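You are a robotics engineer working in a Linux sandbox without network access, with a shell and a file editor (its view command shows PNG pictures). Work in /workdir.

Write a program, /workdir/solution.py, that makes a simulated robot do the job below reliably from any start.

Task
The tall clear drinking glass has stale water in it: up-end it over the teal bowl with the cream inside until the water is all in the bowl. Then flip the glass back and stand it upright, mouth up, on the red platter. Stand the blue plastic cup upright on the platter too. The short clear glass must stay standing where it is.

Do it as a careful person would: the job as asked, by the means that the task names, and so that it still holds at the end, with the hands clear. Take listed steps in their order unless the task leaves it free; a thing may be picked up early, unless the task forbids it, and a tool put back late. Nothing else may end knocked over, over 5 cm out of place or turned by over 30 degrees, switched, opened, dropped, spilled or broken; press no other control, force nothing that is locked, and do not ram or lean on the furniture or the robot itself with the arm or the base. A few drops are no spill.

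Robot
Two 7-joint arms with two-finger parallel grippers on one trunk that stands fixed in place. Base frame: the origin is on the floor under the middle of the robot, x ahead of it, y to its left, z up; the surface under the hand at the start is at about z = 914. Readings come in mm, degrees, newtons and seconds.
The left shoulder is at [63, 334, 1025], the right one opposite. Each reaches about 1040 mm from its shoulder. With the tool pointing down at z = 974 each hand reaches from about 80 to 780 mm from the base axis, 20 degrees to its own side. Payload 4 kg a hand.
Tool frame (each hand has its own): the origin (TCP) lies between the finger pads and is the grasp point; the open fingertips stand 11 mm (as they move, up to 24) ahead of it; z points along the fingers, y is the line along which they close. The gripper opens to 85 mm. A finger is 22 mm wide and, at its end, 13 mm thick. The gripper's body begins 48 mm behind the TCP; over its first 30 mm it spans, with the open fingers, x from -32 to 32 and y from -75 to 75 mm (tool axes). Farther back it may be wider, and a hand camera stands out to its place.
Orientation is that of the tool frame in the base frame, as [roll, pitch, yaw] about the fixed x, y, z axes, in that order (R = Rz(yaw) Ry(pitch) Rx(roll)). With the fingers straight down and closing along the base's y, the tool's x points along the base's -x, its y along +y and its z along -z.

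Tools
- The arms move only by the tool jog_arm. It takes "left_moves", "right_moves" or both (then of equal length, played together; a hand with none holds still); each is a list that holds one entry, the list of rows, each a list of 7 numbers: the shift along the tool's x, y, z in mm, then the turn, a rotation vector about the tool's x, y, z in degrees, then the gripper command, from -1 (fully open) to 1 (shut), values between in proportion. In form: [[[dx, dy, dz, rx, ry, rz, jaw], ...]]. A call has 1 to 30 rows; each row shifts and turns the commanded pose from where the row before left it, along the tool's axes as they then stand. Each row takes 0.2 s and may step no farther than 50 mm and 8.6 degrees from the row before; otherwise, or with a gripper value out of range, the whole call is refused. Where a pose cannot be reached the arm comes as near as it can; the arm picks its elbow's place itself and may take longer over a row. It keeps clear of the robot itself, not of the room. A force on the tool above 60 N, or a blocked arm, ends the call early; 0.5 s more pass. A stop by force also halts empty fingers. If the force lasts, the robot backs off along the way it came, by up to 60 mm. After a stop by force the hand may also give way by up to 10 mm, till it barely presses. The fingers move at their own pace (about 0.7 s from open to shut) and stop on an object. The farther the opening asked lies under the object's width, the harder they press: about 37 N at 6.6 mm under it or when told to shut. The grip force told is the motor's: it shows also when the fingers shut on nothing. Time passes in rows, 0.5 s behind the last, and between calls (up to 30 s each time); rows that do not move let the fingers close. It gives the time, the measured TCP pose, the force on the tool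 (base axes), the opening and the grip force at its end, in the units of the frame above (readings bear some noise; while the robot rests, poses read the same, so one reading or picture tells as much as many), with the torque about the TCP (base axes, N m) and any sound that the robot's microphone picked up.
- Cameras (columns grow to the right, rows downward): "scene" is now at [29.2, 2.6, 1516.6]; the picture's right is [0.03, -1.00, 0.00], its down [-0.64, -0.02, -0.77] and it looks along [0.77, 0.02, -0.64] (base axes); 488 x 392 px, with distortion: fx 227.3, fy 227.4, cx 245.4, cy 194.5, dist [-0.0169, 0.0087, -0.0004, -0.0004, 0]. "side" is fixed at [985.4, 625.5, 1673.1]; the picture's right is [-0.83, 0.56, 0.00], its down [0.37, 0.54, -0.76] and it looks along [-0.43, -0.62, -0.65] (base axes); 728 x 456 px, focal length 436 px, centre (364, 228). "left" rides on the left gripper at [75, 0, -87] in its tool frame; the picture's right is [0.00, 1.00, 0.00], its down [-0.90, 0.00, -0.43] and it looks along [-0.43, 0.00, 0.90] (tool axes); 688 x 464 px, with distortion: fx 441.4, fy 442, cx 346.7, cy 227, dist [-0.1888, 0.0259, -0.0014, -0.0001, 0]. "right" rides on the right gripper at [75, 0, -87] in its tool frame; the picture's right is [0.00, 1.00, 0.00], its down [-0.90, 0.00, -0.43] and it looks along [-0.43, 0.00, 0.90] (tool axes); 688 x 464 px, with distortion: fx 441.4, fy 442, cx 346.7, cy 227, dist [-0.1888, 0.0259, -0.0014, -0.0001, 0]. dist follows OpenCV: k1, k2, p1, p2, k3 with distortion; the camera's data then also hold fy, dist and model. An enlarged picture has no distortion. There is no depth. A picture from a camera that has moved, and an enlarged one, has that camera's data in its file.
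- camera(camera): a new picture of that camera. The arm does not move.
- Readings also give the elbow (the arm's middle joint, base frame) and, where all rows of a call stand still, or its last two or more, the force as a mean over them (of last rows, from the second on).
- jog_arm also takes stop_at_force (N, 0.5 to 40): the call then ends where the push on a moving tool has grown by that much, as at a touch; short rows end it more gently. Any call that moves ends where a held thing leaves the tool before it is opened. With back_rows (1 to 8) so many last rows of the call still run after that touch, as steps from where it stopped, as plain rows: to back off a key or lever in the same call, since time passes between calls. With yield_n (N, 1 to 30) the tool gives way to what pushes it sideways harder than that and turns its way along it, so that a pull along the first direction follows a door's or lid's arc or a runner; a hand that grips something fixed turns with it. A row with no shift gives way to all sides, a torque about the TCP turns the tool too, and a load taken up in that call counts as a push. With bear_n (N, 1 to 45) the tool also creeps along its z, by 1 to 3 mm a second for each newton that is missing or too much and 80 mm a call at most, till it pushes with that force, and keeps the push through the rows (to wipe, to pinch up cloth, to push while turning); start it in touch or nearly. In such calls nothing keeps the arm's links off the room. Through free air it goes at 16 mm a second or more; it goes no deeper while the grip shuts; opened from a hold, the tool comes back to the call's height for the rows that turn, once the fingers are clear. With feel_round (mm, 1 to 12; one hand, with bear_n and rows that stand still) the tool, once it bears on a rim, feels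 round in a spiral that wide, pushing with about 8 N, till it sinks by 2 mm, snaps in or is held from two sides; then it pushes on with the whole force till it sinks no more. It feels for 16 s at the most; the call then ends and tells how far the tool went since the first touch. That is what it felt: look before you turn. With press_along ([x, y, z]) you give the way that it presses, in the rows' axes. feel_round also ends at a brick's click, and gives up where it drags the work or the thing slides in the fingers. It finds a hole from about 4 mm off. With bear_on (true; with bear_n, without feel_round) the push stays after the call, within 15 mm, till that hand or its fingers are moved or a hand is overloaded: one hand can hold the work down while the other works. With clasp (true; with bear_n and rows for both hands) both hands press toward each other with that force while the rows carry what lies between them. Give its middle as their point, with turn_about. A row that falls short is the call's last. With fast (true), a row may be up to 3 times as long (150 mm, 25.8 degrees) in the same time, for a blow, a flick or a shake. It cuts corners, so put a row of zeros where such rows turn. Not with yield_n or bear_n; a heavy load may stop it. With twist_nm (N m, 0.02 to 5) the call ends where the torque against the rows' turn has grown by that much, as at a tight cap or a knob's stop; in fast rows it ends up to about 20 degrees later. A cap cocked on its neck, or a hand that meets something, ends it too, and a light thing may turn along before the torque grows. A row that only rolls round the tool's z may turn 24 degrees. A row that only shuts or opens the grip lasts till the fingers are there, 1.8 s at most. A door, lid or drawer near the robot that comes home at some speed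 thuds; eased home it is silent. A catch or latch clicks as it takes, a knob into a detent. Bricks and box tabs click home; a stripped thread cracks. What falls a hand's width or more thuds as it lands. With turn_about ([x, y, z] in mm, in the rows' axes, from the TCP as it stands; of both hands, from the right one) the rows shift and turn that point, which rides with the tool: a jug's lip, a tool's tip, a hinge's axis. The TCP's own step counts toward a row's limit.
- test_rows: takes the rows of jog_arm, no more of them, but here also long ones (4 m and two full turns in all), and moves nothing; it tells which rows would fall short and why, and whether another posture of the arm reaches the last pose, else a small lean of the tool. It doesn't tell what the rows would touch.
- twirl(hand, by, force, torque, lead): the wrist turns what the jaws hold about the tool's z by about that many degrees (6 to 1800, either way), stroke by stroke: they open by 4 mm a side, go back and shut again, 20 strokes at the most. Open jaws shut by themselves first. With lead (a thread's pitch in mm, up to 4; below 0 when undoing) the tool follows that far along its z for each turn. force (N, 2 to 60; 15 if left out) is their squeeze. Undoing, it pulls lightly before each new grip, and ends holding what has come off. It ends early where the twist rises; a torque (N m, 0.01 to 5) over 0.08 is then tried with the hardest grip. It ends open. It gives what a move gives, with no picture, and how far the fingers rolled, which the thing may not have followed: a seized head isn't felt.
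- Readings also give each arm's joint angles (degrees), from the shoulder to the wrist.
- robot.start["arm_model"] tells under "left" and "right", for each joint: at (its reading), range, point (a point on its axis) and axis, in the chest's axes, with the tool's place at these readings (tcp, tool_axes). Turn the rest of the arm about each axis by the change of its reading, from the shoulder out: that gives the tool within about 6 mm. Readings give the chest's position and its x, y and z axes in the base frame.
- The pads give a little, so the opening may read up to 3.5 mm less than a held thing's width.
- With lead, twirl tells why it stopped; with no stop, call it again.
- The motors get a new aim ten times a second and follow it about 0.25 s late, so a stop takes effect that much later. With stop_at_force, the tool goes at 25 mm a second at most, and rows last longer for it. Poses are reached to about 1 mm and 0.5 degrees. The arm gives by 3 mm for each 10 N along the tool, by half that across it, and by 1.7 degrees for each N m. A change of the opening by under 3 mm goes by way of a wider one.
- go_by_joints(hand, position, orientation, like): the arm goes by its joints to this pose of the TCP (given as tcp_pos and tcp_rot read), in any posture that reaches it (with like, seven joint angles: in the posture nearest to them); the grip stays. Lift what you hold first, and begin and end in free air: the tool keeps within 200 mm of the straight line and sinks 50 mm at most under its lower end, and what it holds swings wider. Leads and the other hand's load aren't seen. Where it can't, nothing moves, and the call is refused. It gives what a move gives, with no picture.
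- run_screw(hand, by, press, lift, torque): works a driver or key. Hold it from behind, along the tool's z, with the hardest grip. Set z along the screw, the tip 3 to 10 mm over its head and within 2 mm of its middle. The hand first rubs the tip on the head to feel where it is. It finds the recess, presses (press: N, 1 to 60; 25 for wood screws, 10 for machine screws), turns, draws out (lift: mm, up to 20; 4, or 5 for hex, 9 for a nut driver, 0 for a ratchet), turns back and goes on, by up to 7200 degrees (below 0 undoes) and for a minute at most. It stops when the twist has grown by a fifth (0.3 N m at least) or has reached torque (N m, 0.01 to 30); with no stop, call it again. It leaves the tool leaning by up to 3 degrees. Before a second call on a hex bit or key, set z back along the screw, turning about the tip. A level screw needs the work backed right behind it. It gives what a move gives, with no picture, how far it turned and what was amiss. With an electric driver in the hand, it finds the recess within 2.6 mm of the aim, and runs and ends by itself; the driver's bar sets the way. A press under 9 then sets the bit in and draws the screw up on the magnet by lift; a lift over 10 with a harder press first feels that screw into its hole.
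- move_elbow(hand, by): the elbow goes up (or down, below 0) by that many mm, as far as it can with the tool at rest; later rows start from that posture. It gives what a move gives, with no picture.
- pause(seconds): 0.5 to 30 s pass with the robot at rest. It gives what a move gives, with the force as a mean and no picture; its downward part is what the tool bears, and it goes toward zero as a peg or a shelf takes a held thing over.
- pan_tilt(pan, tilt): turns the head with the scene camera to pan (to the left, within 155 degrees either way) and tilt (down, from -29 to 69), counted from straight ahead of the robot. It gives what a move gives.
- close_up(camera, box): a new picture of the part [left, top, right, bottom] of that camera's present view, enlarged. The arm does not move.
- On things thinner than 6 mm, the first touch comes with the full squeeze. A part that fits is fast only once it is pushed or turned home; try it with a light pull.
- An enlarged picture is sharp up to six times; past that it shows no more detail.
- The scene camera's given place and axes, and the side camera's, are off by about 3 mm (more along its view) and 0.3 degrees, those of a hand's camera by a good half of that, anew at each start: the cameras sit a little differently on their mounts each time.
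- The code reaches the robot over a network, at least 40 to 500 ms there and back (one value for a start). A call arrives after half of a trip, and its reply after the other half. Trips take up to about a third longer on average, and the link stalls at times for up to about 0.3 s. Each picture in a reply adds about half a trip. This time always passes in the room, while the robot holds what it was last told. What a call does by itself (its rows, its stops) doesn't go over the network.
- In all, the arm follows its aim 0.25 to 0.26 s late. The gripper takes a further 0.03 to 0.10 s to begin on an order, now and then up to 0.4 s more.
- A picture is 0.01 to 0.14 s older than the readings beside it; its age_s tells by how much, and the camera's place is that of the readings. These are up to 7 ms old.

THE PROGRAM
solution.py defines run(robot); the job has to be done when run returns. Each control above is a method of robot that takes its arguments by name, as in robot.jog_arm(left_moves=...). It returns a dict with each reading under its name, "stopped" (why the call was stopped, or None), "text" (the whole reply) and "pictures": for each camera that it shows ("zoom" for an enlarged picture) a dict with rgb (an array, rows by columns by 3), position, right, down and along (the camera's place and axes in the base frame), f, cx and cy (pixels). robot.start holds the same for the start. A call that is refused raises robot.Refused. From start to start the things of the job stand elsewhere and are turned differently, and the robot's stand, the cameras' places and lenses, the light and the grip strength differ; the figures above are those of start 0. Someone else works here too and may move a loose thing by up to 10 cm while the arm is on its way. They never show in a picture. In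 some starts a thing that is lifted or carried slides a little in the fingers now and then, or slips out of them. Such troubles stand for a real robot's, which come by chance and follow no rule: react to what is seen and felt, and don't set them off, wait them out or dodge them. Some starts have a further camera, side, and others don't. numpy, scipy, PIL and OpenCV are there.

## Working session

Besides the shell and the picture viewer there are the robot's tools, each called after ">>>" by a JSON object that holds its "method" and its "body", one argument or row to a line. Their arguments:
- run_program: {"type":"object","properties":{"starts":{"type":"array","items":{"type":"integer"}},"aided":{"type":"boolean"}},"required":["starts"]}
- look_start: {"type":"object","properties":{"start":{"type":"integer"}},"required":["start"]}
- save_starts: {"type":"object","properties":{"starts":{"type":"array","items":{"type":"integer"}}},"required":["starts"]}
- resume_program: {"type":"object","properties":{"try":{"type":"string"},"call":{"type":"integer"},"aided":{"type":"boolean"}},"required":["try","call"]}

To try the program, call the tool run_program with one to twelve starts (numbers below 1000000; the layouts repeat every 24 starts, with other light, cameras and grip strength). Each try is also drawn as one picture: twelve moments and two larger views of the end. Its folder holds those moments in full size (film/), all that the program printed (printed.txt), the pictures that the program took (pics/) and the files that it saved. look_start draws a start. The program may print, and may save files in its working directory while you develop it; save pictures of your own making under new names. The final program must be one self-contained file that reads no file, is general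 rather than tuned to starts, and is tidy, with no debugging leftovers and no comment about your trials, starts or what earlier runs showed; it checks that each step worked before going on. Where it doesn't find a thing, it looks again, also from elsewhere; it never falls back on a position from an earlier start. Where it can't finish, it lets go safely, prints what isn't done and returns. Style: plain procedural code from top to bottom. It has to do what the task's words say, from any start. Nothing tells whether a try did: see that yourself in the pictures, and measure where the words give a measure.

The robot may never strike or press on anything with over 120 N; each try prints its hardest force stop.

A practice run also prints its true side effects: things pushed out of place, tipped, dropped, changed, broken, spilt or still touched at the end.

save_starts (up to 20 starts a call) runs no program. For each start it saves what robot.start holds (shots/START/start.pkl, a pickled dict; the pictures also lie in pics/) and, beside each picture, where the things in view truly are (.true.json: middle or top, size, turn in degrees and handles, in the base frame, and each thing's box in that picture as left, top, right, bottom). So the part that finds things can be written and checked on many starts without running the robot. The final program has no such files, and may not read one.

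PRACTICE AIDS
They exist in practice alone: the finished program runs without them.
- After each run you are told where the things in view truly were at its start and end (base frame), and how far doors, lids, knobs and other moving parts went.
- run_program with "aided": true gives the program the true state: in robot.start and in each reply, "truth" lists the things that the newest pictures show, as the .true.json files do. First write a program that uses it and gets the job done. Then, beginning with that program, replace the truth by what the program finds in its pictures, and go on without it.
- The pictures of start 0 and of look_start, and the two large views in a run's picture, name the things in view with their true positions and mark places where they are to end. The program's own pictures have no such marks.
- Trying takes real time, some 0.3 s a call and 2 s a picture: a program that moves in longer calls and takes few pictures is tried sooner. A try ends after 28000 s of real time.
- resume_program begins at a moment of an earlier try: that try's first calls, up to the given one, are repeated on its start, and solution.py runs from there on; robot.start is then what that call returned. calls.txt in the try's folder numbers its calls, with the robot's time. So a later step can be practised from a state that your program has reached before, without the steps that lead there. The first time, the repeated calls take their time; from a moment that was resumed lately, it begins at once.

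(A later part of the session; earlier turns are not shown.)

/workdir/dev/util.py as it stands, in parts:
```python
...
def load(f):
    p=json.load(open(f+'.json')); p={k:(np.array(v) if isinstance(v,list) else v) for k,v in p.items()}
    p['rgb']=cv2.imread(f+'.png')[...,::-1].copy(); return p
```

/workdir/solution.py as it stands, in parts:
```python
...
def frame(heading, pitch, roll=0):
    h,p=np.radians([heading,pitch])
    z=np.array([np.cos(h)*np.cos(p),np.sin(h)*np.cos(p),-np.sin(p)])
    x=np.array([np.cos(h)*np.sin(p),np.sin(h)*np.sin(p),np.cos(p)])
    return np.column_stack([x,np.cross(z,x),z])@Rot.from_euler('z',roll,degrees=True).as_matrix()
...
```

View /workdir/pics/mm.png

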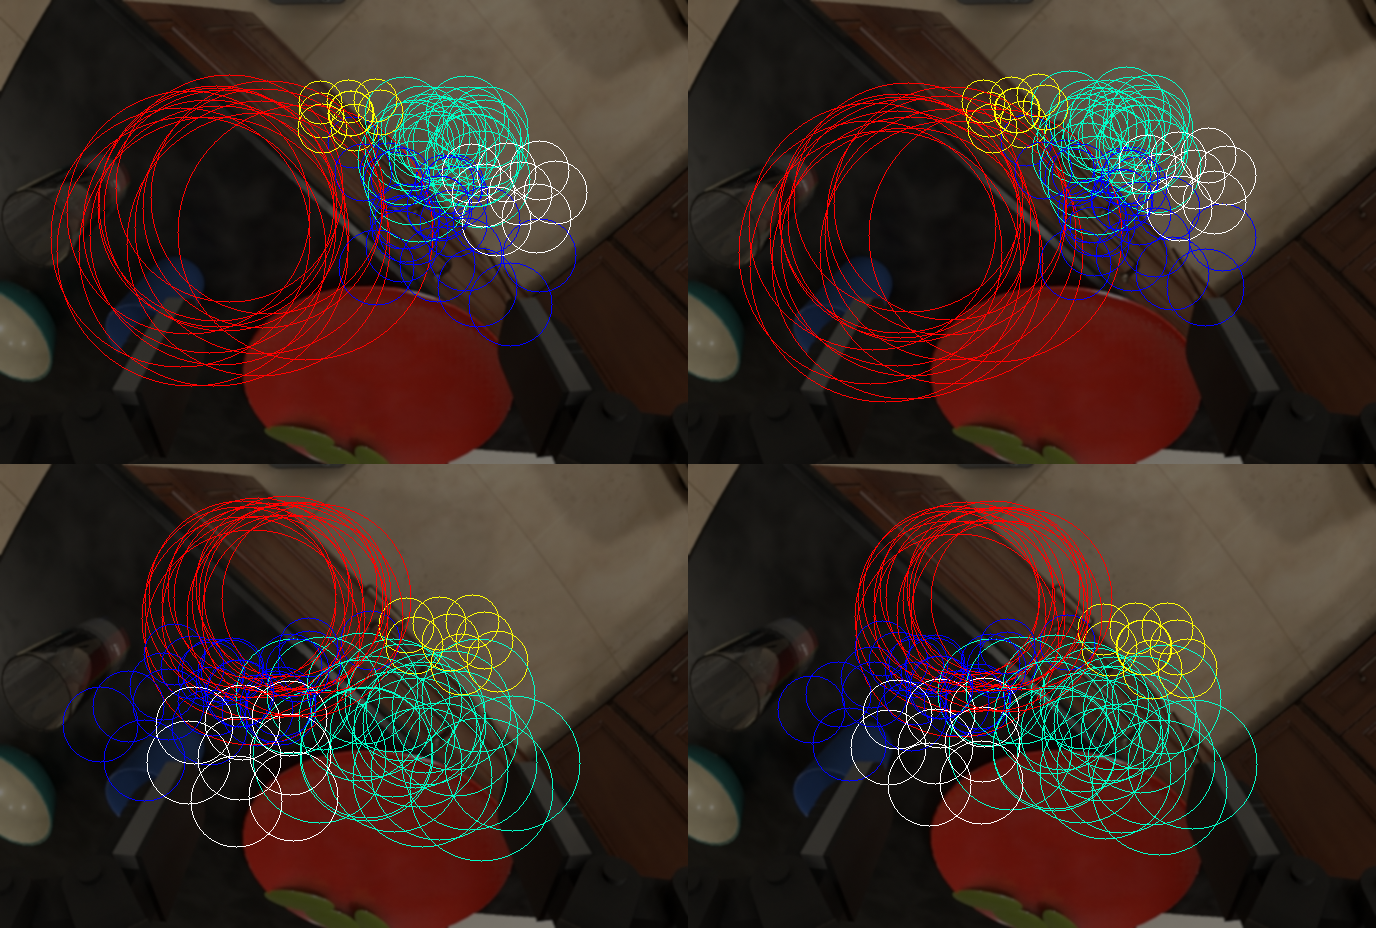

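```bash
cd /workdir; cat > dev/a_head.py <<'E'
"""Empty the tall glass into the bowl, then stand it and the blue cup on the platter.

Lengths are in mm and angles in degrees, in the base frame. A pose is
[x, y, z, heading, pitch, roll]: the TCP, the way the fingers point (pitch counts
downward) and the turn about them, with the hand's camera on top at roll 0.
"""
import itertools

import cv2
import numpy as np
from scipy.spatial.transform import Rotation

COUNTER = 914.0
PLATTER_FLOOR = COUNTER + 9
SIDE = {"left": 1, "right": -1}
OPEN, SHUT = -1.0, 1.0

# Radius at the foot, radius at the rim and height of each thing.
SHAPE = {
    "glass": (28.0, 34.0, 120.0),
    "cup": (28.5, 36.5, 100.0),
    "short glass": (30.0, 36.0, 85.0),
    "bowl": (35.0, 68.5, 59.0),
    "platter": (100.0, 165.0, 38.0),
}
GRIP_HEIGHT = {"glass": 86.0, "cup": 76.0}
GRIP_PITCHES = {"glass": (15, 24), "cup": (35, 48)}
GRIP_AHEAD = 4.0

# The hand and wrist as balls [x, y, z, radius] in the tool frame.
HAND = np.array(
    [(0, s * y, z, r) for s in (1, -1)
     for y, z, r in ((48, 2, 14), (52, -22, 17), (61, -42, 17), (57, -78, 18), (20, -72, 27))]
    + [(-42, 0, -100, 24), (79, 0, -97, 23), (56, 25, -157, 27), (56, -25, -157, 27)]
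    + [(0, 0, z, 43) for z in (-125, -160, -195, -230, -265)] + [(0, 0, -309, 55)], float)
WRIST_BACK = 309.0
HEADROOM, TRUNK_ZONE = COUNTER + 435, 385.0
WATCH_POSE = {"left": (400, 350, 1215, -55, 20, 0), "right": (335, -320, 1205, 38, 20, 0)}
WATCH_POSTURE = {"left": (85, -80, 38, 118, 36, 54, 12), "right": (63, -70, 32, 134, 35, 35, 0)}


class Unfinished(Exception):
    """A step could not be done."""


E
cat > dev/b_motion.py <<'E'
# ---------------------------------------------------------------- poses and kinematics

def axes_of(poses):
    """Tool axes (as columns) of one pose or of an array of poses."""
    h, p, r = np.moveaxis(np.radians(np.asarray(poses, float)[..., 3:]), -1, 0)
    z = np.stack([np.cos(h) * np.cos(p), np.sin(h) * np.cos(p), -np.sin(p)], -1)
    up = np.stack([np.cos(h) * np.sin(p), np.sin(h) * np.sin(p), np.cos(p)], -1)
    x = up * np.cos(r)[..., None] + np.cross(z, up) * np.sin(r)[..., None]
    return np.stack([x, np.cross(z, x), z], -1)


def shifted(pose, back=0.0, up=0.0):
    """The pose drawn back (level, against its heading) and raised."""
    h = np.radians(pose[3])
    return np.asarray(pose, float) + [-back * np.cos(h), -back * np.sin(h), up, 0, 0, 0]


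def at_height(pose, z):
    return shifted(pose, up=z - pose[2])


def tool(job, hand):
    """Measured TCP and tool axes."""
    now = job["now"]
    return (np.array(now[hand + "_tcp_pos"], float),
            Rotation.from_euler("xyz", now[hand + "_tcp_rot"], degrees=True).as_matrix())


def pose_now(job, hand):
    """Measured pose, with its roll counted like that of the last commanded one."""
    tcp, axes = tool(job, hand)
    pose = np.array([*tcp, np.degrees(np.arctan2(axes[1, 2], axes[0, 2])),
                     -np.degrees(np.arcsin(axes[2, 2])), 0])
    x = axes_of(pose).T @ axes[:, 0]
    aim = job["aim"][hand][5]
    pose[5] = aim + (np.degrees(np.arctan2(x[1], x[0])) - aim + 180) % 360 - 180
    return pose


def joints_now(job, hand):
    return np.array(job["now"][hand + "_joint angles"], float)


def chain(job, hand, joints):
    """Joint places, joint axes, TCP and tool axes for an array of postures."""
    model = job["robot"].start["arm_model"][hand]
    turn = np.tile(np.array(job["now"]["chest axes"], float).T, (len(joints), 1, 1))
    shift = np.tile(np.array(job["now"]["chest position"], float), (len(joints), 1))
    places, spins = [], []
    for i, (point, axis) in enumerate(zip(np.array(model["point"]), np.array(model["axis"]))):
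        places.append(turn @ point + shift)
        spins.append(turn @ axis)
        cross = np.cross(np.eye(3), axis / np.linalg.norm(axis))
        angle = np.radians(joints[:, i] - model["at"][i])[:, None, None]
        turn = turn @ (np.eye(3) + np.sin(angle) * cross + (1 - np.cos(angle)) * (cross @ cross))
        shift = places[-1] - turn @ point
    return (np.stack(places, 1), np.stack(spins, 1), turn @ np.array(model["tcp"]) + shift,
            turn @ np.array(model["tool_axes"]).T)


def solve(job, hand, joints, poses, rounds):
    """Postures near the given ones that reach the poses, and their spare travel (-1: no reach)."""
    low, high = np.array(job["robot"].start["arm_model"][hand]["range"]).T
    wanted = axes_of(poses)
    for i in range(rounds + 1):
        places, spins, tcp, axes = chain(job, hand, joints)
        error = np.hstack([(poses[:, :3] - tcp) / 300,
                           Rotation.from_matrix(wanted @ axes.transpose(0, 2, 1)).as_rotvec()])
        if i < rounds:
            slope = np.concatenate([np.cross(spins, tcp[:, None] - places) / 300, spins], 2)
            step = (slope @ np.linalg.solve(slope.transpose(0, 2, 1) @ slope + 0.002 * np.eye(6),
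                                            error[..., None]))[..., 0]
            step *= np.minimum(1, 0.35 / (np.abs(step).max(1, keepdims=True) + 1e-9))
            joints = np.clip(joints + np.degrees(step), low + 2, high - 2)
    spare = np.minimum(joints - low, high - joints).min(1)
    return joints, np.where((np.linalg.norm(error, axis=1) < 0.01) & arm_fits(places), spare, -1)


def arm_balls(places):
    """Middles of balls along the upper arm and the forearm."""
    share = np.linspace(0, 1, 7)[:, None]
    return np.concatenate([places[:, a, None] * (1 - share) + places[:, b, None] * share
                           for a, b in ((1, 3), (3, 5))], 1)


def arm_fits(places):
    """Whether the arm keeps off the head's post, over the things and under the wall cupboards."""
    x, y, z = np.moveaxis(arm_balls(places), -1, 0)
    return ~((np.hypot(x, y) < 105) | ((z > HEADROOM) & (x - np.maximum(y, 0) > TRUNK_ZONE))
             | ((z < COUNTER + 130) & (x > TRUNK_ZONE - 100))).any(1)


# ---------------------------------------------------------------- planning

def clearance(job, hand, poses, without=()):
    """Least gap between the hand at these poses and the counter, the things and the other hand."""
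    balls = poses[..., None, :3] + np.einsum("...ij,kj->...ki", axes_of(poses), HAND[:, :3])
    gap = balls[..., 2] - COUNTER
    for name, thing in job["things"].items():
        if name not in without and name != job["held"]:
            _, radius, height = SHAPE[name]
            aside = np.linalg.norm(balls[..., :2] - thing["at"][:2], axis=-1) - radius
            above = balls[..., 2] - thing["at"][2] - height
            gap = np.minimum(gap, np.hypot(np.maximum(aside, 0), np.maximum(above, 0)))
    idle = np.array(WATCH_POSE[other(hand)], float)
    for back in (0, 100, 200):
        middle = idle[:3] - back * axes_of(idle)[:, 2]
        gap = np.minimum(gap, np.linalg.norm(balls - middle, axis=-1) - 110)
    return (gap - HAND[:, 3]).min(-1)


def follow(job, hand, joints, paths, without=(), steps=5):
    """End postures, least spare travel and least clearance along paths of poses."""
    spare, gap = np.full(len(paths), 99.0), np.full(len(paths), 99.0)
    joints = np.array(np.broadcast_to(joints, (len(paths), 7)))
    for leg in range(paths.shape[1] - 1):
        for share in np.arange(1, steps + 1) / steps:
            poses = paths[:, leg] * (1 - share) + paths[:, leg + 1] * share
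            joints, left = solve(job, hand, joints, poses, 4)
            spare = np.minimum(spare, left)
            gap = np.minimum(gap, clearance(job, hand, poses, without))
    return joints, spare, gap


def merit(spare, gap):
    """How good a path is; below zero it is not to be used."""
    return np.where((spare > 2.5) & (gap > 6), 100 + np.minimum(gap, 28) + 0.8 * np.minimum(spare, 20), -1000)


def other(hand):
    return "left" if hand == "right" else "right"


def headings(hand, outward, inward):
    return -SIDE[hand] * np.arange(-outward, inward + 1, 7.5)


def carry_height(job, name):
    """TCP height at which the held thing passes over the others."""
    tops = [thing["at"][2] + SHAPE[n][2] for n, thing in job["things"].items() if n not in (name, "glass")]
    return max(tops) + 20 + GRIP_HEIGHT[name]


def grip_pose(name, at, heading, pitch):
    """Pose in which the hand grips the thing that stands at this place."""
    return shifted([at[0], at[1], at[2] + GRIP_HEIGHT[name], heading, pitch, 0], back=GRIP_AHEAD)


def way_in(grip):
    """Poses that lead from over the things down to a grip: hover, near, grip."""
    pitch = np.radians(grip[4])
    return np.array([shifted(grip, 62 * np.cos(pitch), 95), shifted(grip, 58 * np.cos(pitch), 58 * np.sin(pitch)), grip])


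def pour_paths(job, hand, pitch):
    """Candidate ways to up-end the glass with its lip over the bowl."""
    rolls = np.array([0, 35, 62, 75, 90, 105, 120, 135, 150, 165, 178.0])
    upright = np.array([0, 0, 0, 0, pitch, 0.0])
    axis = axes_of(upright).T @ [0, 0, 1]
    mouth = axes_of(upright).T @ [GRIP_AHEAD, 0, SHAPE["glass"][2] - GRIP_HEIGHT["glass"]]
    bowl = job["things"]["bowl"]["at"]
    choices = list(itertools.product(headings(hand, 30, 67.5), (1, -1), (6, 16)))
    paths = np.zeros((len(choices), len(rolls), 6))
    for path, (heading, way, short) in zip(paths, choices):
        path[:, 3], path[:, 5] = heading, way * rolls
        path[:, 4] = np.interp(rolls, [105, 178], [pitch, short - pitch])
    axes = axes_of(paths)
    along, middle = axes @ axis, axes @ mouth
    down = along * along[..., 2:] - [0, 0, 1]
    down[:, 0] = down[:, 1] * [1, 1, 0]
    down /= np.linalg.norm(down, axis=-1, keepdims=True)
    lip = middle + SHAPE["glass"][1] * down * np.interp(rolls, [120, 165], [1, 0])[:, None]
    paths[..., :2] = bowl[:2] - lip[..., :2] - 14 * along[..., :2]
    bottom = np.minimum(middle[..., 2], middle[..., 2] - SHAPE["glass"][2] * along[..., 2])
    bottom -= SHAPE["glass"][1] * np.sqrt(np.maximum(1 - along[..., 2] ** 2, 0))
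    paths[..., 2] = bowl[2] + SHAPE["bowl"][2] + 20 - bottom
    for _ in range(16):
        foot = paths[..., :3] + middle - 95 * along
        tight = clearance(job, hand, paths) < 16
        for name in ("cup", "short glass"):
            at = job["things"][name]["at"]
            tight |= ((np.linalg.norm(foot[..., :2] - at[:2], axis=-1) < 105)
                      & (paths[..., 2] + bottom < at[2] + SHAPE[name][2] + 15))
        paths[..., 2] += 5 * tight
    drop = (paths[..., 2] + lip[..., 2])[:, 3:6].max(1) - bowl[2] - SHAPE["bowl"][2]
    tilt = np.degrees(np.arccos(along[:, -1, 2]))
    return paths, -0.5 * drop + 0.6 * (tilt - 180)


def plan_pour(job, hand, joints, start, pitch):
    """Best way from the start pose to the bowl and through the pour, and its merit."""
    pours, bonus = pour_paths(job, hand, pitch)
    over = pours[:, :1].copy()
    over[..., 2] = np.maximum(over[..., 2], carry_height(job, "glass"))
    paths = np.concatenate([np.broadcast_to(start, over.shape), (start + over) / 2, over, pours], 1)
    _, spare, gap = follow(job, hand, joints, paths, ("glass",), 3)
    score = merit(spare, gap) + bonus - 0.04 * np.abs(over[:, 0, 3] - start[3])
    return paths[score.argmax(), 2:], score.max()


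def free_spots(job, name):
    """Places on the platter's flat floor that leave room for the second thing."""
    platter = job["things"]["platter"]
    turn = Rotation.from_euler("z", platter["turn"], degrees=True).as_matrix()
    ring = np.radians(np.arange(0, 360, 30))
    spots = [[*platter["at"][:2], PLATTER_FLOOR] + turn @ [a * np.cos(t), b * np.sin(t), 0]
             for a, b in ((54, 42), (35, 25)) for t in ring]
    if name == "glass":
        return spots[:len(ring)]
    glass = job["things"]["glass"]["at"]
    return [spot for spot in spots if np.linalg.norm(spot[:2] - glass[:2]) > 84]


def plan_set_down(job, hand, joints, start, name, pitch):
    """Best way from the start pose to a spot on the platter and off it again, and its merit."""
    platter = job["things"]["platter"]["at"]
    shoulder = np.array([63, 334 * SIDE[hand]])
    outward = (platter[:2] - shoulder) / np.linalg.norm(platter[:2] - shoulder)
    paths, bonus = [], []
    for spot in free_spots(job, name):
        for heading in headings(hand, 30, 75)[::2]:
            hover, near, grip = way_in(grip_pose(name, spot, heading, pitch))
            over = at_height(grip, start[2])
            paths.append([start, (start + over) / 2, over, grip, near, hover])
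            beyond = (spot[:2] - platter[:2]) @ outward
            if name == "glass":
                bonus.append(0.25 * min(beyond, 25) + 0.3 * np.linalg.norm(spot[:2] - platter[:2]))
            else:
                route = np.linspace(start[:2], spot[:2], 30)
                apart = np.linalg.norm(route - job["things"]["glass"]["at"][:2], axis=1).min()
                bonus.append(0.8 * min(apart - 100, 0) if apart > 83 else -1000)
    if not paths:
        return None, -1000
    paths = np.array(paths)
    _, spare, gap = follow(job, hand, joints, paths, (name,), 4)
    score = merit(spare, gap) + bonus - 0.05 * np.abs(paths[:, 2, 3] - start[3])
    return paths[score.argmax(), 2:], score.max()


def plan_grip(job, hand, name):
    """Best grip of the thing for this hand from which the rest of its errand can be done."""
    at = job["things"][name]["at"]
    grips = np.array([grip_pose(name, at, heading, pitch)
                      for pitch in GRIP_PITCHES[name] for heading in headings(hand, 30, 97.5)])
    wrist = grips[:, :3] - WRIST_BACK * axes_of(grips)[..., 2] - [63, 334 * SIDE[hand], 0]
    bearing = -SIDE[hand] * np.degrees(np.arctan2(wrist[:, 1], wrist[:, 0]))
    seeds = np.array([[0, 15, 0, 120, 0, -30, 0], [60, -35, 55, 125, -40, -20, 30], [90, -75, 60, 120, 30, 45, 0.0]])
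    joints = np.concatenate([seed + np.outer(bearing, np.eye(7)[0]) for seed in seeds])
    paths = np.tile([np.vstack([way_in(g), at_height(g, carry_height(job, name))]) for g in grips], (len(seeds), 1, 1))
    hovering, spare = solve(job, hand, joints, paths[:, 0], 40)
    lifted, spare_on, gap = follow(job, hand, hovering, paths, (name,), 4)
    score = merit(np.minimum(spare, spare_on), gap) - 0.02 * np.abs(hovering - joints_now(job, hand)).max(1)
    plans = []
    for i in np.argsort(-score)[:10]:
        if score[i] > 0 and len(plans) < 4:
            start, pitch = paths[i, -1], paths[i, 0, 4]
            onward = [plan_set_down(job, hand, lifted[i], start, name, pitch)[1]]
            if name == "glass" and not job["poured"]:
                onward.append(plan_pour(job, hand, lifted[i], start, pitch)[1])
            if min(onward) > 0:
                plans.append((score[i] + 0.7 * sum(onward), i))
    if not plans:
        return None
    best = max(plans)[1]
    return paths[best, 2], hovering[best]


# ---------------------------------------------------------------- moving

def rows_along(job, hand, poses, jaw, step, turn):
    """Rows of jog_arm from the present pose through the given ones, easing in and out."""
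    keys = np.vstack([pose_now(job, hand), np.atleast_2d(poses)])
    legs = np.diff(keys, axis=0)
    lengths = np.maximum(np.linalg.norm(legs[:, :3], axis=1) / step, np.linalg.norm(legs[:, 3:], axis=1) / turn)
    marks = np.concatenate([[0], np.cumsum(lengths + 1e-6)])
    count = int(np.ceil(marks[-1])) + 2
    speed = np.minimum(np.minimum(np.arange(1, count + 1), np.arange(count, 0, -1)), 2.5)
    times = np.concatenate([[0], np.cumsum(speed) / speed.sum() * marks[-1]])
    dense = np.column_stack([np.interp(times, marks, column) for column in keys.T])
    axes = axes_of(dense)
    shifts = np.einsum("nji,nj->ni", axes[:-1], np.diff(dense[:, :3], axis=0))
    turns = Rotation.from_matrix(axes[:-1].transpose(0, 2, 1) @ axes[1:]).as_rotvec(degrees=True)
    return np.column_stack([shifts, turns, np.full(count, jaw)]).tolist()


def jog(job, hand, poses, step=25.0, turn=5.0, **options):
    """Move through the poses. Gives why the move was stopped, or None."""
    rows = rows_along(job, hand, poses, job["jaw"][hand], step, turn)
    job["aim"][hand] = np.atleast_2d(poses)[-1]
    for part in np.array_split(rows, int(np.ceil(len(rows) / 30))):
        job["now"] = job["robot"].jog_arm(**{hand + "_moves": [part.tolist()]}, **options)
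        log(job, hand)
        if job["now"]["stopped"]:
            return job["now"]["stopped"]
    return None


def set_jaw(job, hand, jaw):
    job["jaw"][hand] = jaw
    job["now"] = job["robot"].jog_arm(**{hand + "_moves": [[[0, 0, 0, 0, 0, 0, jaw]] * 3]})
    log(job, hand)


def swing(job, hand, pose, posture):
    """Take the empty hand to a pose in free air, in the given posture."""
    angles = Rotation.from_matrix(axes_of(pose)).as_euler("xyz", degrees=True)
    job["now"] = job["robot"].go_by_joints(hand=hand, position=[float(v) for v in pose[:3]],
                                           orientation=angles.tolist(), like=[float(v) for v in posture])
    job["aim"][hand] = np.array(pose, float)
    log(job, hand)


E
cat > dev/log.py <<'E'
np.set_printoptions(precision=1, suppress=True, linewidth=220)
NAMES={'water glass':'glass','plastic cup':'cup','short glass':'short glass','soup bowl':'bowl','red platter':'platter'}
def log(job, hand, tag=''):
    r=job['now']
    import sys
    f=sys._getframe(2); who=f'{f.f_code.co_name}:{sys._getframe(1).f_code.co_name}'
    print(f"{r['t']:6.1f} {who} {hand[0]} {pose_now(job,hand)} q{joints_now(job,hand).round().astype(int)} F{np.array(r[hand+'_contact_force'])} o{r[hand+'_opening']} g{r[hand+'_grip_force']} {r['stopped'] or ''}",
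      *[l for l in r['text'].split('\n') if not l.startswith(('t:','left_','right_','chest','head')) and 'joints allow' not in l and not l.startswith('stopped')])
    for t in r.get('truth',[]):
        n=NAMES.get(t['name'],t['name']); old=job.setdefault('tr',{}).get(n)
        if n==job['held']:
            p,R=tool(job,hand); print('        held',n,'in tool',R.T@(t['centre']-p),'tilt',t['tilt'],{k:v for k,v in t.items() if k not in('name','centre','size','yaw','tilt','foot_top_z')} or '')
        elif old and (np.linalg.norm(np.array(old['centre'])-t['centre'])>2.5 or abs(old['tilt']-t['tilt'])>2): print('        MOVED',n,old['centre'],'->',t['centre'],'tilt',t['tilt'],'yaw',old['yaw'],t['yaw'])
        job['tr'][n]=t

E
cat > dev/c_aided.py <<'E'
def look(job):
    for t in job['now']['truth']:
        if t['name'] in NAMES and NAMES[t['name']]!=job['held']:
            job['things'][NAMES[t['name']]]={'at':np.array([*t['centre'][:2],t['foot_top_z'][0]],float),'turn':t['yaw'],'tilt':t['tilt']}

def snap(job,*cams):
    if SNAP:
        for c in cams: job['robot'].camera(camera=c)

def pick(job,name):
    hand='right'
    for attempt in range(4):
        look(job)
        if job['things'][name]['tilt']>20: raise Unfinished('fell')
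        at=job['things'][name]['at']
        plan=plan_grip(job,hand,name)
        if plan is None: raise Unfinished('no grip')
        grip,posture=plan; print('plan',name,grip,posture)
        hover,near,grip=way_in(grip)
        swing(job,hand,shifted(hover,up=50),posture)
        jog(job,hand,hover); look(job); snap(job,hand)
        if np.linalg.norm(job['things'][name]['at']-at)>3: continue
        jog(job,hand,near); look(job); snap(job,hand)
        if np.linalg.norm(job['things'][name]['at']-at)>3: jog(job,hand,hover); continue
        jog(job,hand,grip,step=12); look(job)
        if np.linalg.norm(job['things'][name]['at']-at)>3: jog(job,hand,[near,hover]); continue
        job['held']=name
        set_jaw(job,hand,SHUT)
        jog(job,hand,at_height(grip,carry_height(job,name)),step=20)
        job['now']=job['robot'].pause(seconds=1); log(job,hand); snap(job,hand)
        if job['now'][hand+'_opening']>40: return hand,grip[4]
        job['held']=None; set_jaw(job,hand,OPEN)
    raise Unfinished('pick')

def place(job,hand,name,pitch):
    look(job)
    path,sc=plan_set_down(job,hand,joints_now(job,hand),pose_now(job,hand),name,pitch); print('set down',path[1],sc)
    if jog(job,hand,path[0]): raise Unfinished('stop')
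    look(job)
    path,sc=plan_set_down(job,hand,joints_now(job,hand),pose_now(job,hand),name,pitch); print('set down',path[1],sc)
    if jog(job,hand,[path[0],shifted(path[1],up=25)]): raise Unfinished('stop')
    jog(job,hand,shifted(path[1],up=-10),step=3,stop_at_force=4)
    set_jaw(job,hand,OPEN); job['held']=None
    jog(job,hand,path[2],step=12); snap(job,hand)
    jog(job,hand,[path[3],shifted(path[3],up=40)])

SNAP=True
def run(robot):
    job={'robot':robot,'now':robot.start,'things':{},'held':None,'poured':False,'aim':{h:np.zeros(6) for h in SIDE},'jaw':{h:OPEN for h in SIDE}}
    look(job)
    try:
        for h in SIDE: swing(job,h,WATCH_POSE[h],WATCH_POSTURE[h])
        snap(job,'scene','left','right')
        hand,pitch=pick(job,'glass')
        look(job)
        path,sc=plan_pour(job,hand,joints_now(job,hand),pose_now(job,hand),pitch)
        if jog(job,hand,path[0]): raise Unfinished('stop')
        look(job)
        path,sc=plan_pour(job,hand,joints_now(job,hand),pose_now(job,hand),pitch); print('pour',sc,'\n',path)
        if jog(job,hand,path[:4]): raise Unfinished('stop')
        snap(job,'left','right')
        for k in (4,5,6):
            if jog(job,hand,path[k],turn=1.5): raise Unfinished('stop')
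            snap(job,'left')
        if jog(job,hand,path[7:]): raise Unfinished('stop')
        job['now']=robot.pause(seconds=2); log(job,hand); snap(job,'left','right','side')
        job['poured']=True
        if jog(job,hand,path[-2::-1],turn=6.5): raise Unfinished('stop')
        job['now']=job['robot'].pause(seconds=1); log(job,hand); snap(job,hand)
        place(job,hand,'glass',pitch)
        hand,pitch=pick(job,'cup')
        place(job,hand,'cup',pitch)
        swing(job,hand,WATCH_POSE[hand],WATCH_POSTURE[hand]); snap(job,'right','left')
    except Unfinished as e:
        print('UNFINISHED',e)
        job['now']=job['robot'].pause(seconds=1); job['held']=None; log(job,'right'); print(job['now']['truth'])
E
cat dev/a_head.py dev/b_motion.py dev/log.py dev/c_aided.py > solution.py
cat > dev/t_plan.py <<'E'
import pickle,json,glob,time,sys
exec(open('/workdir/dev/a_head.py').read()); exec(open('/workdir/dev/b_motion.py').read()); exec(open('/workdir/dev/log.py').read())
class R: pass
for i in range(24):
    s=pickle.load(open(f'/workdir/shots/{i}/start.pkl','rb')); r=R(); r.start=s
    job={'robot':r,'now':dict(s),'things':{},'held':None,'poured':False}
    job['now']['right_joint angles']=WATCH_POSTURE['right']
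    for f in glob.glob(f'/workdir/shots/{i}/pics/*.true.json'):
        for t in json.load(open(f))['things']:
            if t['name'] in NAMES: job['things'][NAMES[t['name']]]={'at':np.array([*t['centre'][:2],914.]),'turn':t['yaw']}
    t0=time.time(); hand='right'; out=f'{i:2d}'
    for name in ('glass','cup'):
        p=plan_grip(job,hand,name)
        if p is None: out+=' NONE '+name; break
        g,q=p; st=at_height(g,carry_height(job,name)); q2,sp,gap=follow(job,hand,q,np.vstack([way_in(g),st])[None],(name,))
        out+=f' | {name} h{g[3]:.0f} p{g[4]:.0f} q{q.round().astype(int)} sp{sp[0]:.0f} gap{gap[0]:.0f}'
        if name=='glass':
            path,sc=plan_pour(job,hand,q2[0],st,g[4]); out+=f' pour h{path[0,3]:.0f} r{path[-1,5]:.0f} p{path[-1,4]:.0f} z{path[5,2]:.0f},{path[-1,2]:.0f} s{sc:.0f}'
            q2,_,_=follow(job,hand,q2,np.array([[st,path[0]]])); st=path[0]
        path,sc=plan_set_down(job,hand,q2[0],st,name,g[4]); spot=shifted(path[1],back=-4)
        out+=f" set h{path[0,3]:.0f} {(spot[:2]-job['things']['platter']['at'][:2]).round()} s{sc:.0f}"
        job['things'][name]['at']=np.array([*spot[:2],PLATTER_FLOOR])
    print(out,f'{time.time()-t0:.1f}s')
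E
python3 dev/t_plan.py
```

```text
 0 | glass h90 p15 q[108 -78  74 113  10  51  65] sp23 gap42 pour h68 r178 p-9 z1059,1106 s99 set h75 [45. -0.] s143 | cup h60 p35 q[118 -52  74 118  49  29   1] sp21 gap61 set h60 [-32. -43.] s124 20.4s
 1 | glass h90 p24 q[-28  28 -25 100 123 -75 -59] sp38 gap24 pour h60 r-178 p-8 z1067,1106 s83 set h45 [38. 38.] s166 | cup h30 p48 q[ 68   8  32 106   2  25  -9] sp33 gap49 set h30 [-38. -38.] s144 21.7s
 2 | glass h82 p24 q[118 -81  61 115  41  51  28] sp22 gap33 pour h-8 r-178 p-8 z1052,1116 s82 set h0 [39. 38.] s166 | cup h38 p48 q[ 70   2  41 113 -16  25  20] sp26 gap50 set h30 [-39. -38.] s144 9.4s
 3 | glass h90 p15 q[116 -74  76 118  11  39  62] sp20 gap47 pour h68 r178 p-9 z1059,1106 s99 set h60 [ 30. -30.] s136 NONE cup 11.2s
 4 | glass h90 p24 q[-30  19 -22 112 120 -77 -52] sp24 gap19 pour h68 r-178 p-8 z1052,1106 s84 set h60 [36. 40.] s166 | cup h60 p48 q[ 82  -4  38 118 -21  26  32] sp21 gap61 set h60 [-47. -21.] s144 9.7s
 5 | glass h82 p15 q[110 -74  77 118  11  36  62] sp21 gap47 pour h68 r178 p-9 z1059,1106 s100 set h75 [ 14. -49.] s133 NONE cup 13.6s
 6 | glass h90 p15 q[108 -78  74 113  10  51  65] sp23 gap45 pour h68 r178 p-9 z1059,1106 s99 set h60 [ 47. -21.] s148 | cup h22 p48 q[108  -3  68 116  31  28 -39] sp23 gap61 set h15 [-47.  21.] s144 16.2s
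 7 | glass h82 p15 q[110 -74  77 118  11  36  62] sp21 gap47 pour h68 r178 p-9 z1059,1106 s100 set h60 [45. -7.] s140 | cup h45 p48 q[ 86   5  48 111 -17  25  18] sp29 gap61 set h45 [-48. -18.] s139 12.2s
 8 | glass h90 p15 q[108 -78  74 113  10  51  65] sp23 gap47 pour h68 r178 p-9 z1059,1106 s99 set h60 [45. -7.] s146 | cup h60 p35 q[121 -52  76 116  49  29   1] sp23 gap61 set h60 [-38. -38.] s126 12.9s
 9 | glass h82 p24 q[-35  19 -22 113 118 -75 -52] sp25 gap28 pour h68 r-178 p-8 z1052,1106 s91 set h60 [38. 38.] s166 | cup h30 p35 q[ 21   8  -9 117   5   0  -4] sp22 gap45 set h30 [-38. -38.] s144 15.1s
10 | glass h82 p15 q[110 -74  77 118  11  36  62] sp21 gap47 pour h68 r178 p-9 z1059,1106 s100 set h60 [45. -7.] s140 | cup h30 p48 q[ 68   9  32 105   0  25  -8] sp34 gap61 set h30 [-48. -18.] s139 14.4s
11 | glass h90 p15 q[108 -78  74 113  10  51  65] sp23 gap34 pour h68 r178 p-9 z1059,1106 s99 set h75 [ 44. -27.] s153 NONE cup 15.6s
12 | glass h82 p15 q[118 -73  79 114  12  33  61] sp26 gap47 pour h68 r178 p-9 z1059,1106 s100 set h60 [-48. -18.] s123 NONE cup 19.5s
13 | glass h82 p15 q[118 -73  79 114  12  33  61] sp26 gap41 pour h68 r178 p-9 z1059,1106 s100 set h60 [  7. -45.] s129 NONE cup 16.0s
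14 | glass h90 p24 q[124 -81  60 114  40  53  29] sp22 gap36 pour h38 r178 p-8 z1067,1116 s83 set h60 [  7. -45.] s139 NONE cup 11.9s
15 | glass h82 p15 q[-33  20 -20 124 109 -77 -39] sp15 gap25 pour h68 r-178 p-9 z1059,1106 s100 set h60 [38. 38.] s156 | cup h30 p48 q[126  -3  83 115  25  26 -31] sp24 gap52 set h30 [-38. -38.] s144 14.6s
16 | glass h75 p24 q[-29  17 -22 116 109 -65 -54] sp23 gap34 pour h15 r178 p-8 z1072,1116 s94 set h15 [ 49. -17.] s166 | cup h38 p35 q[ 88  12  46 115 -32   2  22] sp25 gap61 set h30 [-49.  17.] s143 24.4s
17 | glass h75 p15 q[106 -73  78 118  11  33  61] sp21 gap40 pour h68 r178 p-9 z1059,1106 s100 set h60 [45. -7.] s141 | cup h52 p48 q[ 81  -6  56 118 -28  31  49] sp20 gap61 set h45 [-48. -18.] s138 14.7s
18 | glass h82 p24 q[-24  17 -22 115 111 -67 -54] sp24 gap32 pour h8 r178 p-8 z1067,1116 s86 set h30 [35. 41.] s165 | cup h45 p35 q[  0   9 -41 118  28   0 -20] sp20 gap36 set h45 [-35. -41.] s144 24.3s
19 | glass h75 p24 q[-29  17 -22 116 109 -65 -54] sp23 gap64 pour h68 r-178 p-8 z1067,1106 s91 set h45 [38. 38.] s165 | cup h30 p35 q[ 16  13 -13 111   9   2  -6] sp29 gap57 set h30 [-38. -38.] s144 28.1s
20 | glass h82 p15 q[103 -77  75 112  11  49  64] sp24 gap47 pour h68 r178 p-9 z1059,1106 s100 set h60 [ 44. -11.] s148 | cup h60 p35 q[119 -51  75 118  49  28   0] sp21 gap61 set h60 [-41. -35.] s123 9.9s
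21 | glass h68 p24 q[115 -70  69 118  48  33  16] sp21 gap34 pour h68 r178 p-8 z1052,1106 s91 set h60 [ 28. -46.] s147 NONE cup 11.1s
22 | glass h82 p24 q[-35  19 -22 113 118 -75 -52] sp25 gap24 pour h22 r-178 p-8 z1052,1116 s79 set h15 [38. 38.] s166 | cup h-15 p48 q[ 91  23  47  91  25  56 -77] sp46 gap32 set h0 [-38. -38.] s143 11.6s
23 | glass h-30 p24 q[  91   18   13  112 -123  -85   48] sp23 gap53 pour h-22 r178 p-8 z1052,1116 s84 set h0 [38. 38.] s165 | cup h45 p48 q[ 70  -1  30 115  -8  24  11] sp24 gap61 set h45 [-38. -38.] s144 9.5s
```

>>> {"method": "run_program", "body": {
  "starts": [6,2],
  "aided": true
}}

```text
start 6: the program crashed; ended at 30 s after 12 calls; force stops 0; side effects: water glass n5 is still touched; picture: runs/005_start6/film.png
truly, at the start (base frame, mm): water glass middle [417.0, -134.0, 974.0], turned -135.0 degrees; soup bowl middle [581.0, -249.0, 944.0], turned -38.0 degrees; red platter middle [693.0, 125.0, 933.0], turned -48.0 degrees; plastic cup middle [518.0, -54.0, 964.0], turned 140.0 degrees; short glass middle [742.0, -191.0, 957.0], turned -135.0 degrees
truly, at the end (base frame, mm): water glass middle [417.0, -134.0, 974.0], turned -135.0 degrees; soup bowl middle [581.0, -249.0, 944.0], turned -38.0 degrees; red platter middle [693.0, 125.0, 933.0], turned -48.0 degrees; plastic cup middle [518.0, -54.0, 964.0], turned 140.0 degrees; short glass middle [742.0, -191.0, 957.0], turned -135.0 degrees; wide top drawer middle [707.0, 46.0, 758.0], slid to 0.0 (shut 0.0, open 453.0)
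truly, parts that move: wide top drawer slides from 0 (shut) to 453 (open) mm: 0 at the start, 0 to 0 on the way, 0 at the end
   5.7 run:swing l [ 400.4  349.5 1215.3  -55.    20.     0. ] q[ 69 -60  58 112  -1  52  53] F[0.6 0.7 0.7] o85.0 g0.0 
  13.4 run:swing r [ 334.9 -320.1 1205.2   38.2   20.2   -0.1] q[ 57 -66  32 129  20  41  12] F[-0.2 -0.6  0.1] o85.1 g0.1 
plan glass [ 417. -138. 1000.   90.   15.    0.] [108.3 -77.8  74.5 113.3  10.3  50.9  64.7]
  22.9 pick:swing r [ 416.9 -197.7 1145.    90.    15.2    0. ] q[107 -69  74 109  -1  54  70] F[ 0.1 -0.2  0.7] o85.1 g0.0 
  24.5 pick:jog r [ 416.2 -198.2 1094.8   90.    14.6    0.1] q[107 -74  79 114   3  50  73] F[ 0.  -0.3 -0.4] o85.1 g0.1 
  26.4 pick:jog r [ 417.9 -193.7 1014.9   90.    15.     0. ] q[108 -80  88 118   9  45  79] F[1.1 0.4 0.2] o85.1 g0.1 
  28.5 pick:jog r [ 416.7 -137.9 1000.2   90.    15.1    0. ] q[115 -80  90 122  10  34  77] F[-0.1 -0.5  0.9] o85.1 g0.0 
  30.0 pick:set_jaw r [ 417.  -137.9 1000.4   90.    15.1    0.1] q[115 -80  90 122  10  34  77] F[ 1.2 -0.5  0.5] o65.1 g32.5 
        held glass in tool [-24.5   0.   10.6] tilt 0 
Traceback (most recent call last):
  File "solution.py", line 426, in run
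    hand,pitch=pick(job,'glass')
               ~~~~^^^^^^^^^^^^^
  File "solution.py", line 400, in pick
    set_jaw(job,hand,SHUT)
    ~~~~~~~^^^^^^^^^^^^^^^
  File "solution.py", line 346, in set_jaw
    log(job, hand)
    ~~~^^^^^^^^^^^
  File "solution.py", line 370, in log
    elif old and (np.linalg.norm(np.array(old['centre'])-t['centre'])>2.5 or abs(old['tilt']-t['tilt'])>2): print('        MOVED',n,old['centre'],'->',t['centre'],'tilt',t['tilt'],'yaw',old['yaw'],t['yaw'])
                                                                                 ~~~^^^^^^^^
KeyError: 'tilt'

start 2: the program crashed; ended at 33 s after 12 calls; force stops 0; side effects: water glass n5 is still touched; picture: runs/005_start2/film.png
truly, at the start (base frame, mm): water glass middle [453.0, -99.0, 974.0], turned -135.0 degrees; soup bowl middle [595.0, -182.0, 944.0], turned 156.0 degrees; red platter middle [779.0, 132.0, 933.0], turned -136.0 degrees; plastic cup middle [523.0, -16.0, 964.0], turned 178.0 degrees; short glass middle [778.0, -156.0, 957.0], turned -135.0 degrees
truly, at the end (base frame, mm): water glass middle [453.0, -99.0, 974.0], turned -135.0 degrees; soup bowl middle [595.0, -182.0, 944.0], turned 156.0 degrees; red platter middle [779.0, 132.0, 933.0], turned -136.0 degrees; plastic cup middle [523.0, -16.0, 964.0], turned 178.0 degrees; short glass middle [778.0, -156.0, 957.0], turned -135.0 degrees; wide top drawer middle [743.0, 81.0, 758.0], slid to 0.0 (shut 0.0, open 453.0)
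truly, parts that move: wide top drawer slides from 0 (shut) to 453 (open) mm: 0 at the start, 0 to 0 on the way, 0 at the end
   5.7 run:swing l [ 399.7  350.1 1215.   -55.1   20.1    0.1] q[ 69 -60  58 112  -1  52  53] F[ 0.4 -0.2  0.3] o85.3 g0.1 
  13.7 run:swing r [ 334.7 -320.  1204.6   38.    19.9   -0.3] q[ 57 -66  32 129  21  41  11] F[0.2 0.2 0.5] o85.2 g0.1 
plan glass [ 452.5 -103.  1000.    82.5   15.     0. ] [110.4 -73.7  76.7 117.9  11.   36.5  61.6]
  24.3 pick:swing r [ 445.1 -161.7 1145.1   82.4   14.9    0.3] q[110 -70  72 114   8  40  58] F[ 0.5 -0.5  0.5] o85.2 g0.1 
  26.1 pick:jog r [ 445.  -163.1 1094.    82.8   15.    -0.2] q[111 -74  76 118  12  37  61] F[-0.4 -0.4 -0.2] o85.2 g0.1 
  28.6 pick:jog r [ 444.9 -159.9 1015.2   82.4   14.8   -0.2] q[112 -82  86 122  19  31  66] F[0.  0.2 0.9] o85.2 g0.1 
  31.2 pick:jog r [ 452.2 -101.9  999.8   82.3   15.    -0.2] q[120 -80  90 125  21  20  64] F[ 0.1 -0.1  1.3] o85.2 g0.0 
  33.0 pick:set_jaw r [ 452.  -102.3 1000.1   82.4   15.4    0. ] q[120 -79  90 124  21  20  64] F[-0.3 -0.4 -0.2] o64.6 g31.6 
        held glass in tool [-24.3   0.6  10.2] tilt 0 
Traceback (most recent call last):
  File "solution.py", line 426, in run
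    hand,pitch=pick(job,'glass')
               ~~~~^^^^^^^^^^^^^
  File "solution.py", line 400, in pick
    set_jaw(job,hand,SHUT)
    ~~~~~~~^^^^^^^^^^^^^^^
  File "solution.py", line 346, in set_jaw
    log(job, hand)
    ~~~^^^^^^^^^^^
  File "solution.py", line 370, in log
    elif old and (np.linalg.norm(np.array(old['centre'])-t['centre'])>2.5 or abs(old['tilt']-t['tilt'])>2): print('        MOVED',n,old['centre'],'->',t['centre'],'tilt',t['tilt'],'yaw',old['yaw'],t['yaw'])
                                                                                 ~~~^^^^^^^^
KeyError: 'tilt'
```

```bash
cd /workdir; sed -i "s/abs(old\['tilt'\]-t\['tilt'\])>2): print('        MOVED',n,old\['centre'\],'->',t\['centre'\],'tilt',t\['tilt'\],'yaw',old\['yaw'\],t\['yaw'\])/abs(old.get('tilt',0)-t.get('tilt',0))>2): print('        MOVED',n,old['centre'],'->',t['centre'],'tilt',t.get('tilt'),'yaw',old.get('yaw'),t.get('yaw'))/" dev/log.py; cat dev/a_head.py dev/b_motion.py dev/log.py dev/c_aided.py > solution.py
```

```text
(no output)
```

>>> {"method": "run_program", "body": {
  "starts": [6,4],
  "aided": true
}}

```text
start 6: the program ran to its end; ended at 89 s after 42 calls; force stops 0; side effects: none; picture: runs/006_start6/film.png
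truly, at the start (base frame, mm): water glass middle [417.0, -134.0, 974.0], turned -135.0 degrees; soup bowl middle [581.0, -249.0, 944.0], turned -38.0 degrees; red platter middle [693.0, 125.0, 933.0], turned -48.0 degrees; plastic cup middle [518.0, -54.0, 964.0], turned 140.0 degrees; short glass middle [742.0, -191.0, 957.0], turned -135.0 degrees
truly, at the end (base frame, mm): water glass middle [740.0, 106.0, 980.0], turned -165.0 degrees; soup bowl middle [581.0, -249.0, 944.0], turned -38.0 degrees; red platter middle [693.0, 125.0, 933.0], turned -48.0 degrees; plastic cup middle [518.0, -54.0, 964.0], turned 140.0 degrees; short glass middle [742.0, -191.0, 957.0], turned -135.0 degrees; beaded riser middle [1032.0, -3.0, 968.0], turned -135.0 degrees; wide top drawer middle [707.0, 46.0, 758.0], slid to 0.0 (shut 0.0, open 453.0); paper towel middle [1058.0, 204.0, 937.0]; paper towel middle [947.0, 340.0, 914.0]
truly, parts that move: wide top drawer slides from 0 (shut) to 453 (open) mm: 0 at the start, 0 to 0 on the way, 0 at the end
 tilt 0 
        MOVED paper towel [1058.0, 204.0, 937.0] -> [947.0, 340.0, 914.0] tilt None yaw None None
        MOVED paper towel [947.0, 340.0, 914.0] -> [1058.0, 204.0, 937.0] tilt None yaw None None
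  82.5 place:jog r [ 709.9   52.  1025.4   60.    14.9    0.1] q[156 -68 106  92  10  -2  58] F[-1.6  0.5  0.5] o85.3 g0.0 
        MOVED paper towel [1058.0, 204.0, 937.0] -> [947.0, 340.0, 914.0] tilt None yaw None None
  84.6 place:jog r [ 708.5   49.1 1143.9   60.    15.     0.1] q[155 -55 104  86   5   9  50] F[ 0.5 -0.5  0.4] o85.3 g0.0 
        MOVED paper towel [947.0, 340.0, 914.0] -> [1058.0, 204.0, 937.0] tilt None yaw None None
        MOVED paper towel [1058.0, 204.0, 937.0] -> [947.0, 340.0, 914.0] tilt None yaw None None
UNFINISHED no grip
  89.2 <module>:run r [ 708.4   49.3 1143.4   60.1   14.9    0.1] q[155 -55 104  86   5   9  50] F[-0.6 -0.5  0.4] o85.3 g0.1 
        MOVED paper towel [947.0, 340.0, 914.0] -> [1058.0, 204.0, 937.0] tilt None yaw None None
        MOVED paper towel [1058.0, 204.0, 937.0] -> [947.0, 340.0, 914.0] tilt None yaw None None
[{'name': 'water glass', 'centre': [740.0, 106.0, 980.0], 'size': [68.0, 68.0, 120.0], 'yaw': -165.0, 'tilt': 0, 'foot_top_z': [920.0, 1040.0]}, {'name': 'soup bowl', 'centre': [581.0, -249.0, 944.0], 'size': [140.0, 133.0, 59.0], 'yaw': -38.0, 'tilt': 0, 'foot_top_z': [914.0, 973.0]}, {'name': 'red platter', 'centre': [693.0, 125.0, 933.0], 'size': [330.0, 283.0, 38.0], 'yaw': -48.0, 'tilt': 0, 'foot_top_z': [914.0, 952.0]}, {'name': 'plastic cup', 'centre': [518.0, -54.0, 964.0], 'size': [74.0, 72.0, 100.0], 'yaw': 140.0, 'tilt': 0, 'foot_top_z': [914.0, 1014.0]}, {'name': 'short glass', 'centre': [742.0, -191.0, 957.0], 'size': [72.0, 72.0, 85.0], 'yaw': -135.0, 'tilt': 0, 'foot_top_z': [914.0, 999.0]}, {'name': 'beaded riser', 'centre': [1032.0, -3.0, 968.0], 'size': [236.0, 236.0, 108.0], 'yaw': -135.0, 'tilt': 0, 'foot_top_z': [914.0, 1022.0]}, {'name': 'wide top drawer', 'centre': [707.0, 46.0, 758.0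], 'handles': [[544.0, 209.0, 785.0]], 'moves': 'slides', 'axis': [-0.71, 0.71, 0.0], 'now': 0.0, 'shut_open': [0.0, 453.0]}, {'name': 'paper towel', 'centre': [1058.0, 204.0, 937.0], 'corners': [[1022.0, 146.0, 920.0], [1118.0, 259.0, 914.0], [1089.0, 277.0, 919.0], [1014.0, 149.0, 920.0]], 'top_z': 973.0}, {'name': 'paper towel', 'centre': [947.0, 340.0, 914.0], 'corners': [[1032.0, 217.0, 914.0], [1077.0, 412.0, 914.0], [863.0, 462.0, 914.0], [818.0, 267.0, 914.0]], 'top_z': 914.0}]

start 4: the program ran to its end; ended at 133 s after 61 calls; force stops 0; side effects: none; picture: runs/006_start4/film.png
truly, at the start (base frame, mm): water glass middle [417.0, -64.0, 974.0], turned -135.0 degrees; soup bowl middle [522.0, -140.0, 944.0], turned -124.0 degrees; red platter middle [704.0, 193.0, 933.0], turned 48.0 degrees; plastic cup middle [388.0, 70.0, 964.0], turned 43.0 degrees; short glass middle [742.0, -120.0, 957.0], turned -135.0 degrees
truly, at the end (base frame, mm): water glass middle [741.0, 236.0, 980.0], turned -158.0 degrees; soup bowl middle [522.0, -140.0, 944.0], turned -124.0 degrees; red platter middle [704.0, 193.0, 933.0], turned 48.0 degrees; plastic cup middle [659.0, 175.0, 970.0], turned 21.0 degrees; short glass middle [742.0, -120.0, 957.0], turned -135.0 degrees
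truly, parts that move: wide top drawer slides from 0 (shut) to 453 (open) mm: 0 at the start, 0 to 0 on the way, 0 at the end
.5   97.6   34.8    0.2] q[  5  18 -21 103 122 -57 -75] F[ 0.6  0.  -0.6] o70.1 g28.5 
        held cup in tool [-17.8  -0.5  19.1] tilt 0 
set down [656.1 168.4 999.   75.   35.    0. ] 142.87173299856033
 113.8 place:jog r [ 656.3  167.2 1095.1   74.8   35.    -0.1] q[  22   42   -8   60  133  -47 -107] F[-0.1  0.1 -0.9] o70.1 g28.7 
        held cup in tool [-17.1   0.1  19.3] tilt 0 
        MOVED paper towel [1058.0, 274.0, 937.0] -> [947.0, 410.0, 914.0] tilt None yaw None None
        MOVED paper towel [947.0, 410.0, 914.0] -> [1058.0, 274.0, 937.0] tilt None yaw None None
set down [656.1 168.4 999.   75.   35.    0. ] 143.98889613009493
 115.9 place:jog r [ 654.4  168.5 1024.3   74.9   35.    -0.1] q[ 19  46 -13  68 129 -39 -97] F[ 0.3  0.4 -0.8] o70.1 g29.0 
        held cup in tool [-17.4   0.1  19.2] tilt 0 
        MOVED paper towel [1058.0, 274.0, 937.0] -> [947.0, 410.0, 914.0] tilt None yaw None None
        MOVED paper towel [947.0, 410.0, 914.0] -> [1058.0, 274.0, 937.0] tilt None yaw None None
 119.4 place:jog r [657.7 169.7 995.7  74.7  34.7  -0.3] q[ 18  48 -14  69 126 -36 -92] F[0.3 0.8 1. ] o70.1 g28.3 stopped in row 14 (right hand): the force on the tool changed by as much as was asked; the commanded pose now lies on the row's line, as far along as the tool got
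        held cup in tool [-18.   -0.2  19.1] tilt 0 
        MOVED paper towel [1058.0, 274.0, 937.0] -> [947.0, 410.0, 914.0] tilt None yaw None None
        MOVED paper towel [947.0, 410.0, 914.0] -> [1058.0, 274.0, 937.0] tilt None yaw None None
 120.9 place:set_jaw r [657.1 169.4 995.9  75.2  35.2   0. ] q[ 19  48 -14  68 127 -38 -94] F[-0.2 -0.3 -0.8] o85.2 g0.0 
        held cup in tool [-17.8   0.4  19.8] tilt 0 
        MOVED paper towel [1058.0, 274.0, 937.0] -> [947.0, 410.0, 914.0] tilt None yaw None None
        MOVED paper towel [947.0, 410.0, 914.0] -> [1058.0, 274.0, 937.0] tilt None yaw None None
 123.2 place:jog r [ 644.5  121.9 1032.5   75.1   35.1   -0.1] q[ 14  42 -14  74 126 -41 -92] F[ 0.8 -0.2  0.5] o85.2 g0.1 
        MOVED paper towel [1058.0, 274.0, 937.0] -> [947.0, 410.0, 914.0] tilt None yaw None None
        MOVED paper towel [947.0, 410.0, 914.0] -> [1058.0, 274.0, 937.0] tilt None yaw None None
 125.6 place:jog r [ 642.3  119.  1134.2   75.    35.1   -0.1] q[  17   36   -9   64  133  -52 -107] F[-0.1  0.2 -0.2] o85.2 g0.1 
 132.8 run:swing r [ 334.5 -319.6 1204.5   38.1   19.8   -0.1] q[ 57 -66  32 129  20  40  11] F[-0.5  0.8  0.1] o85.2 g0.0
```

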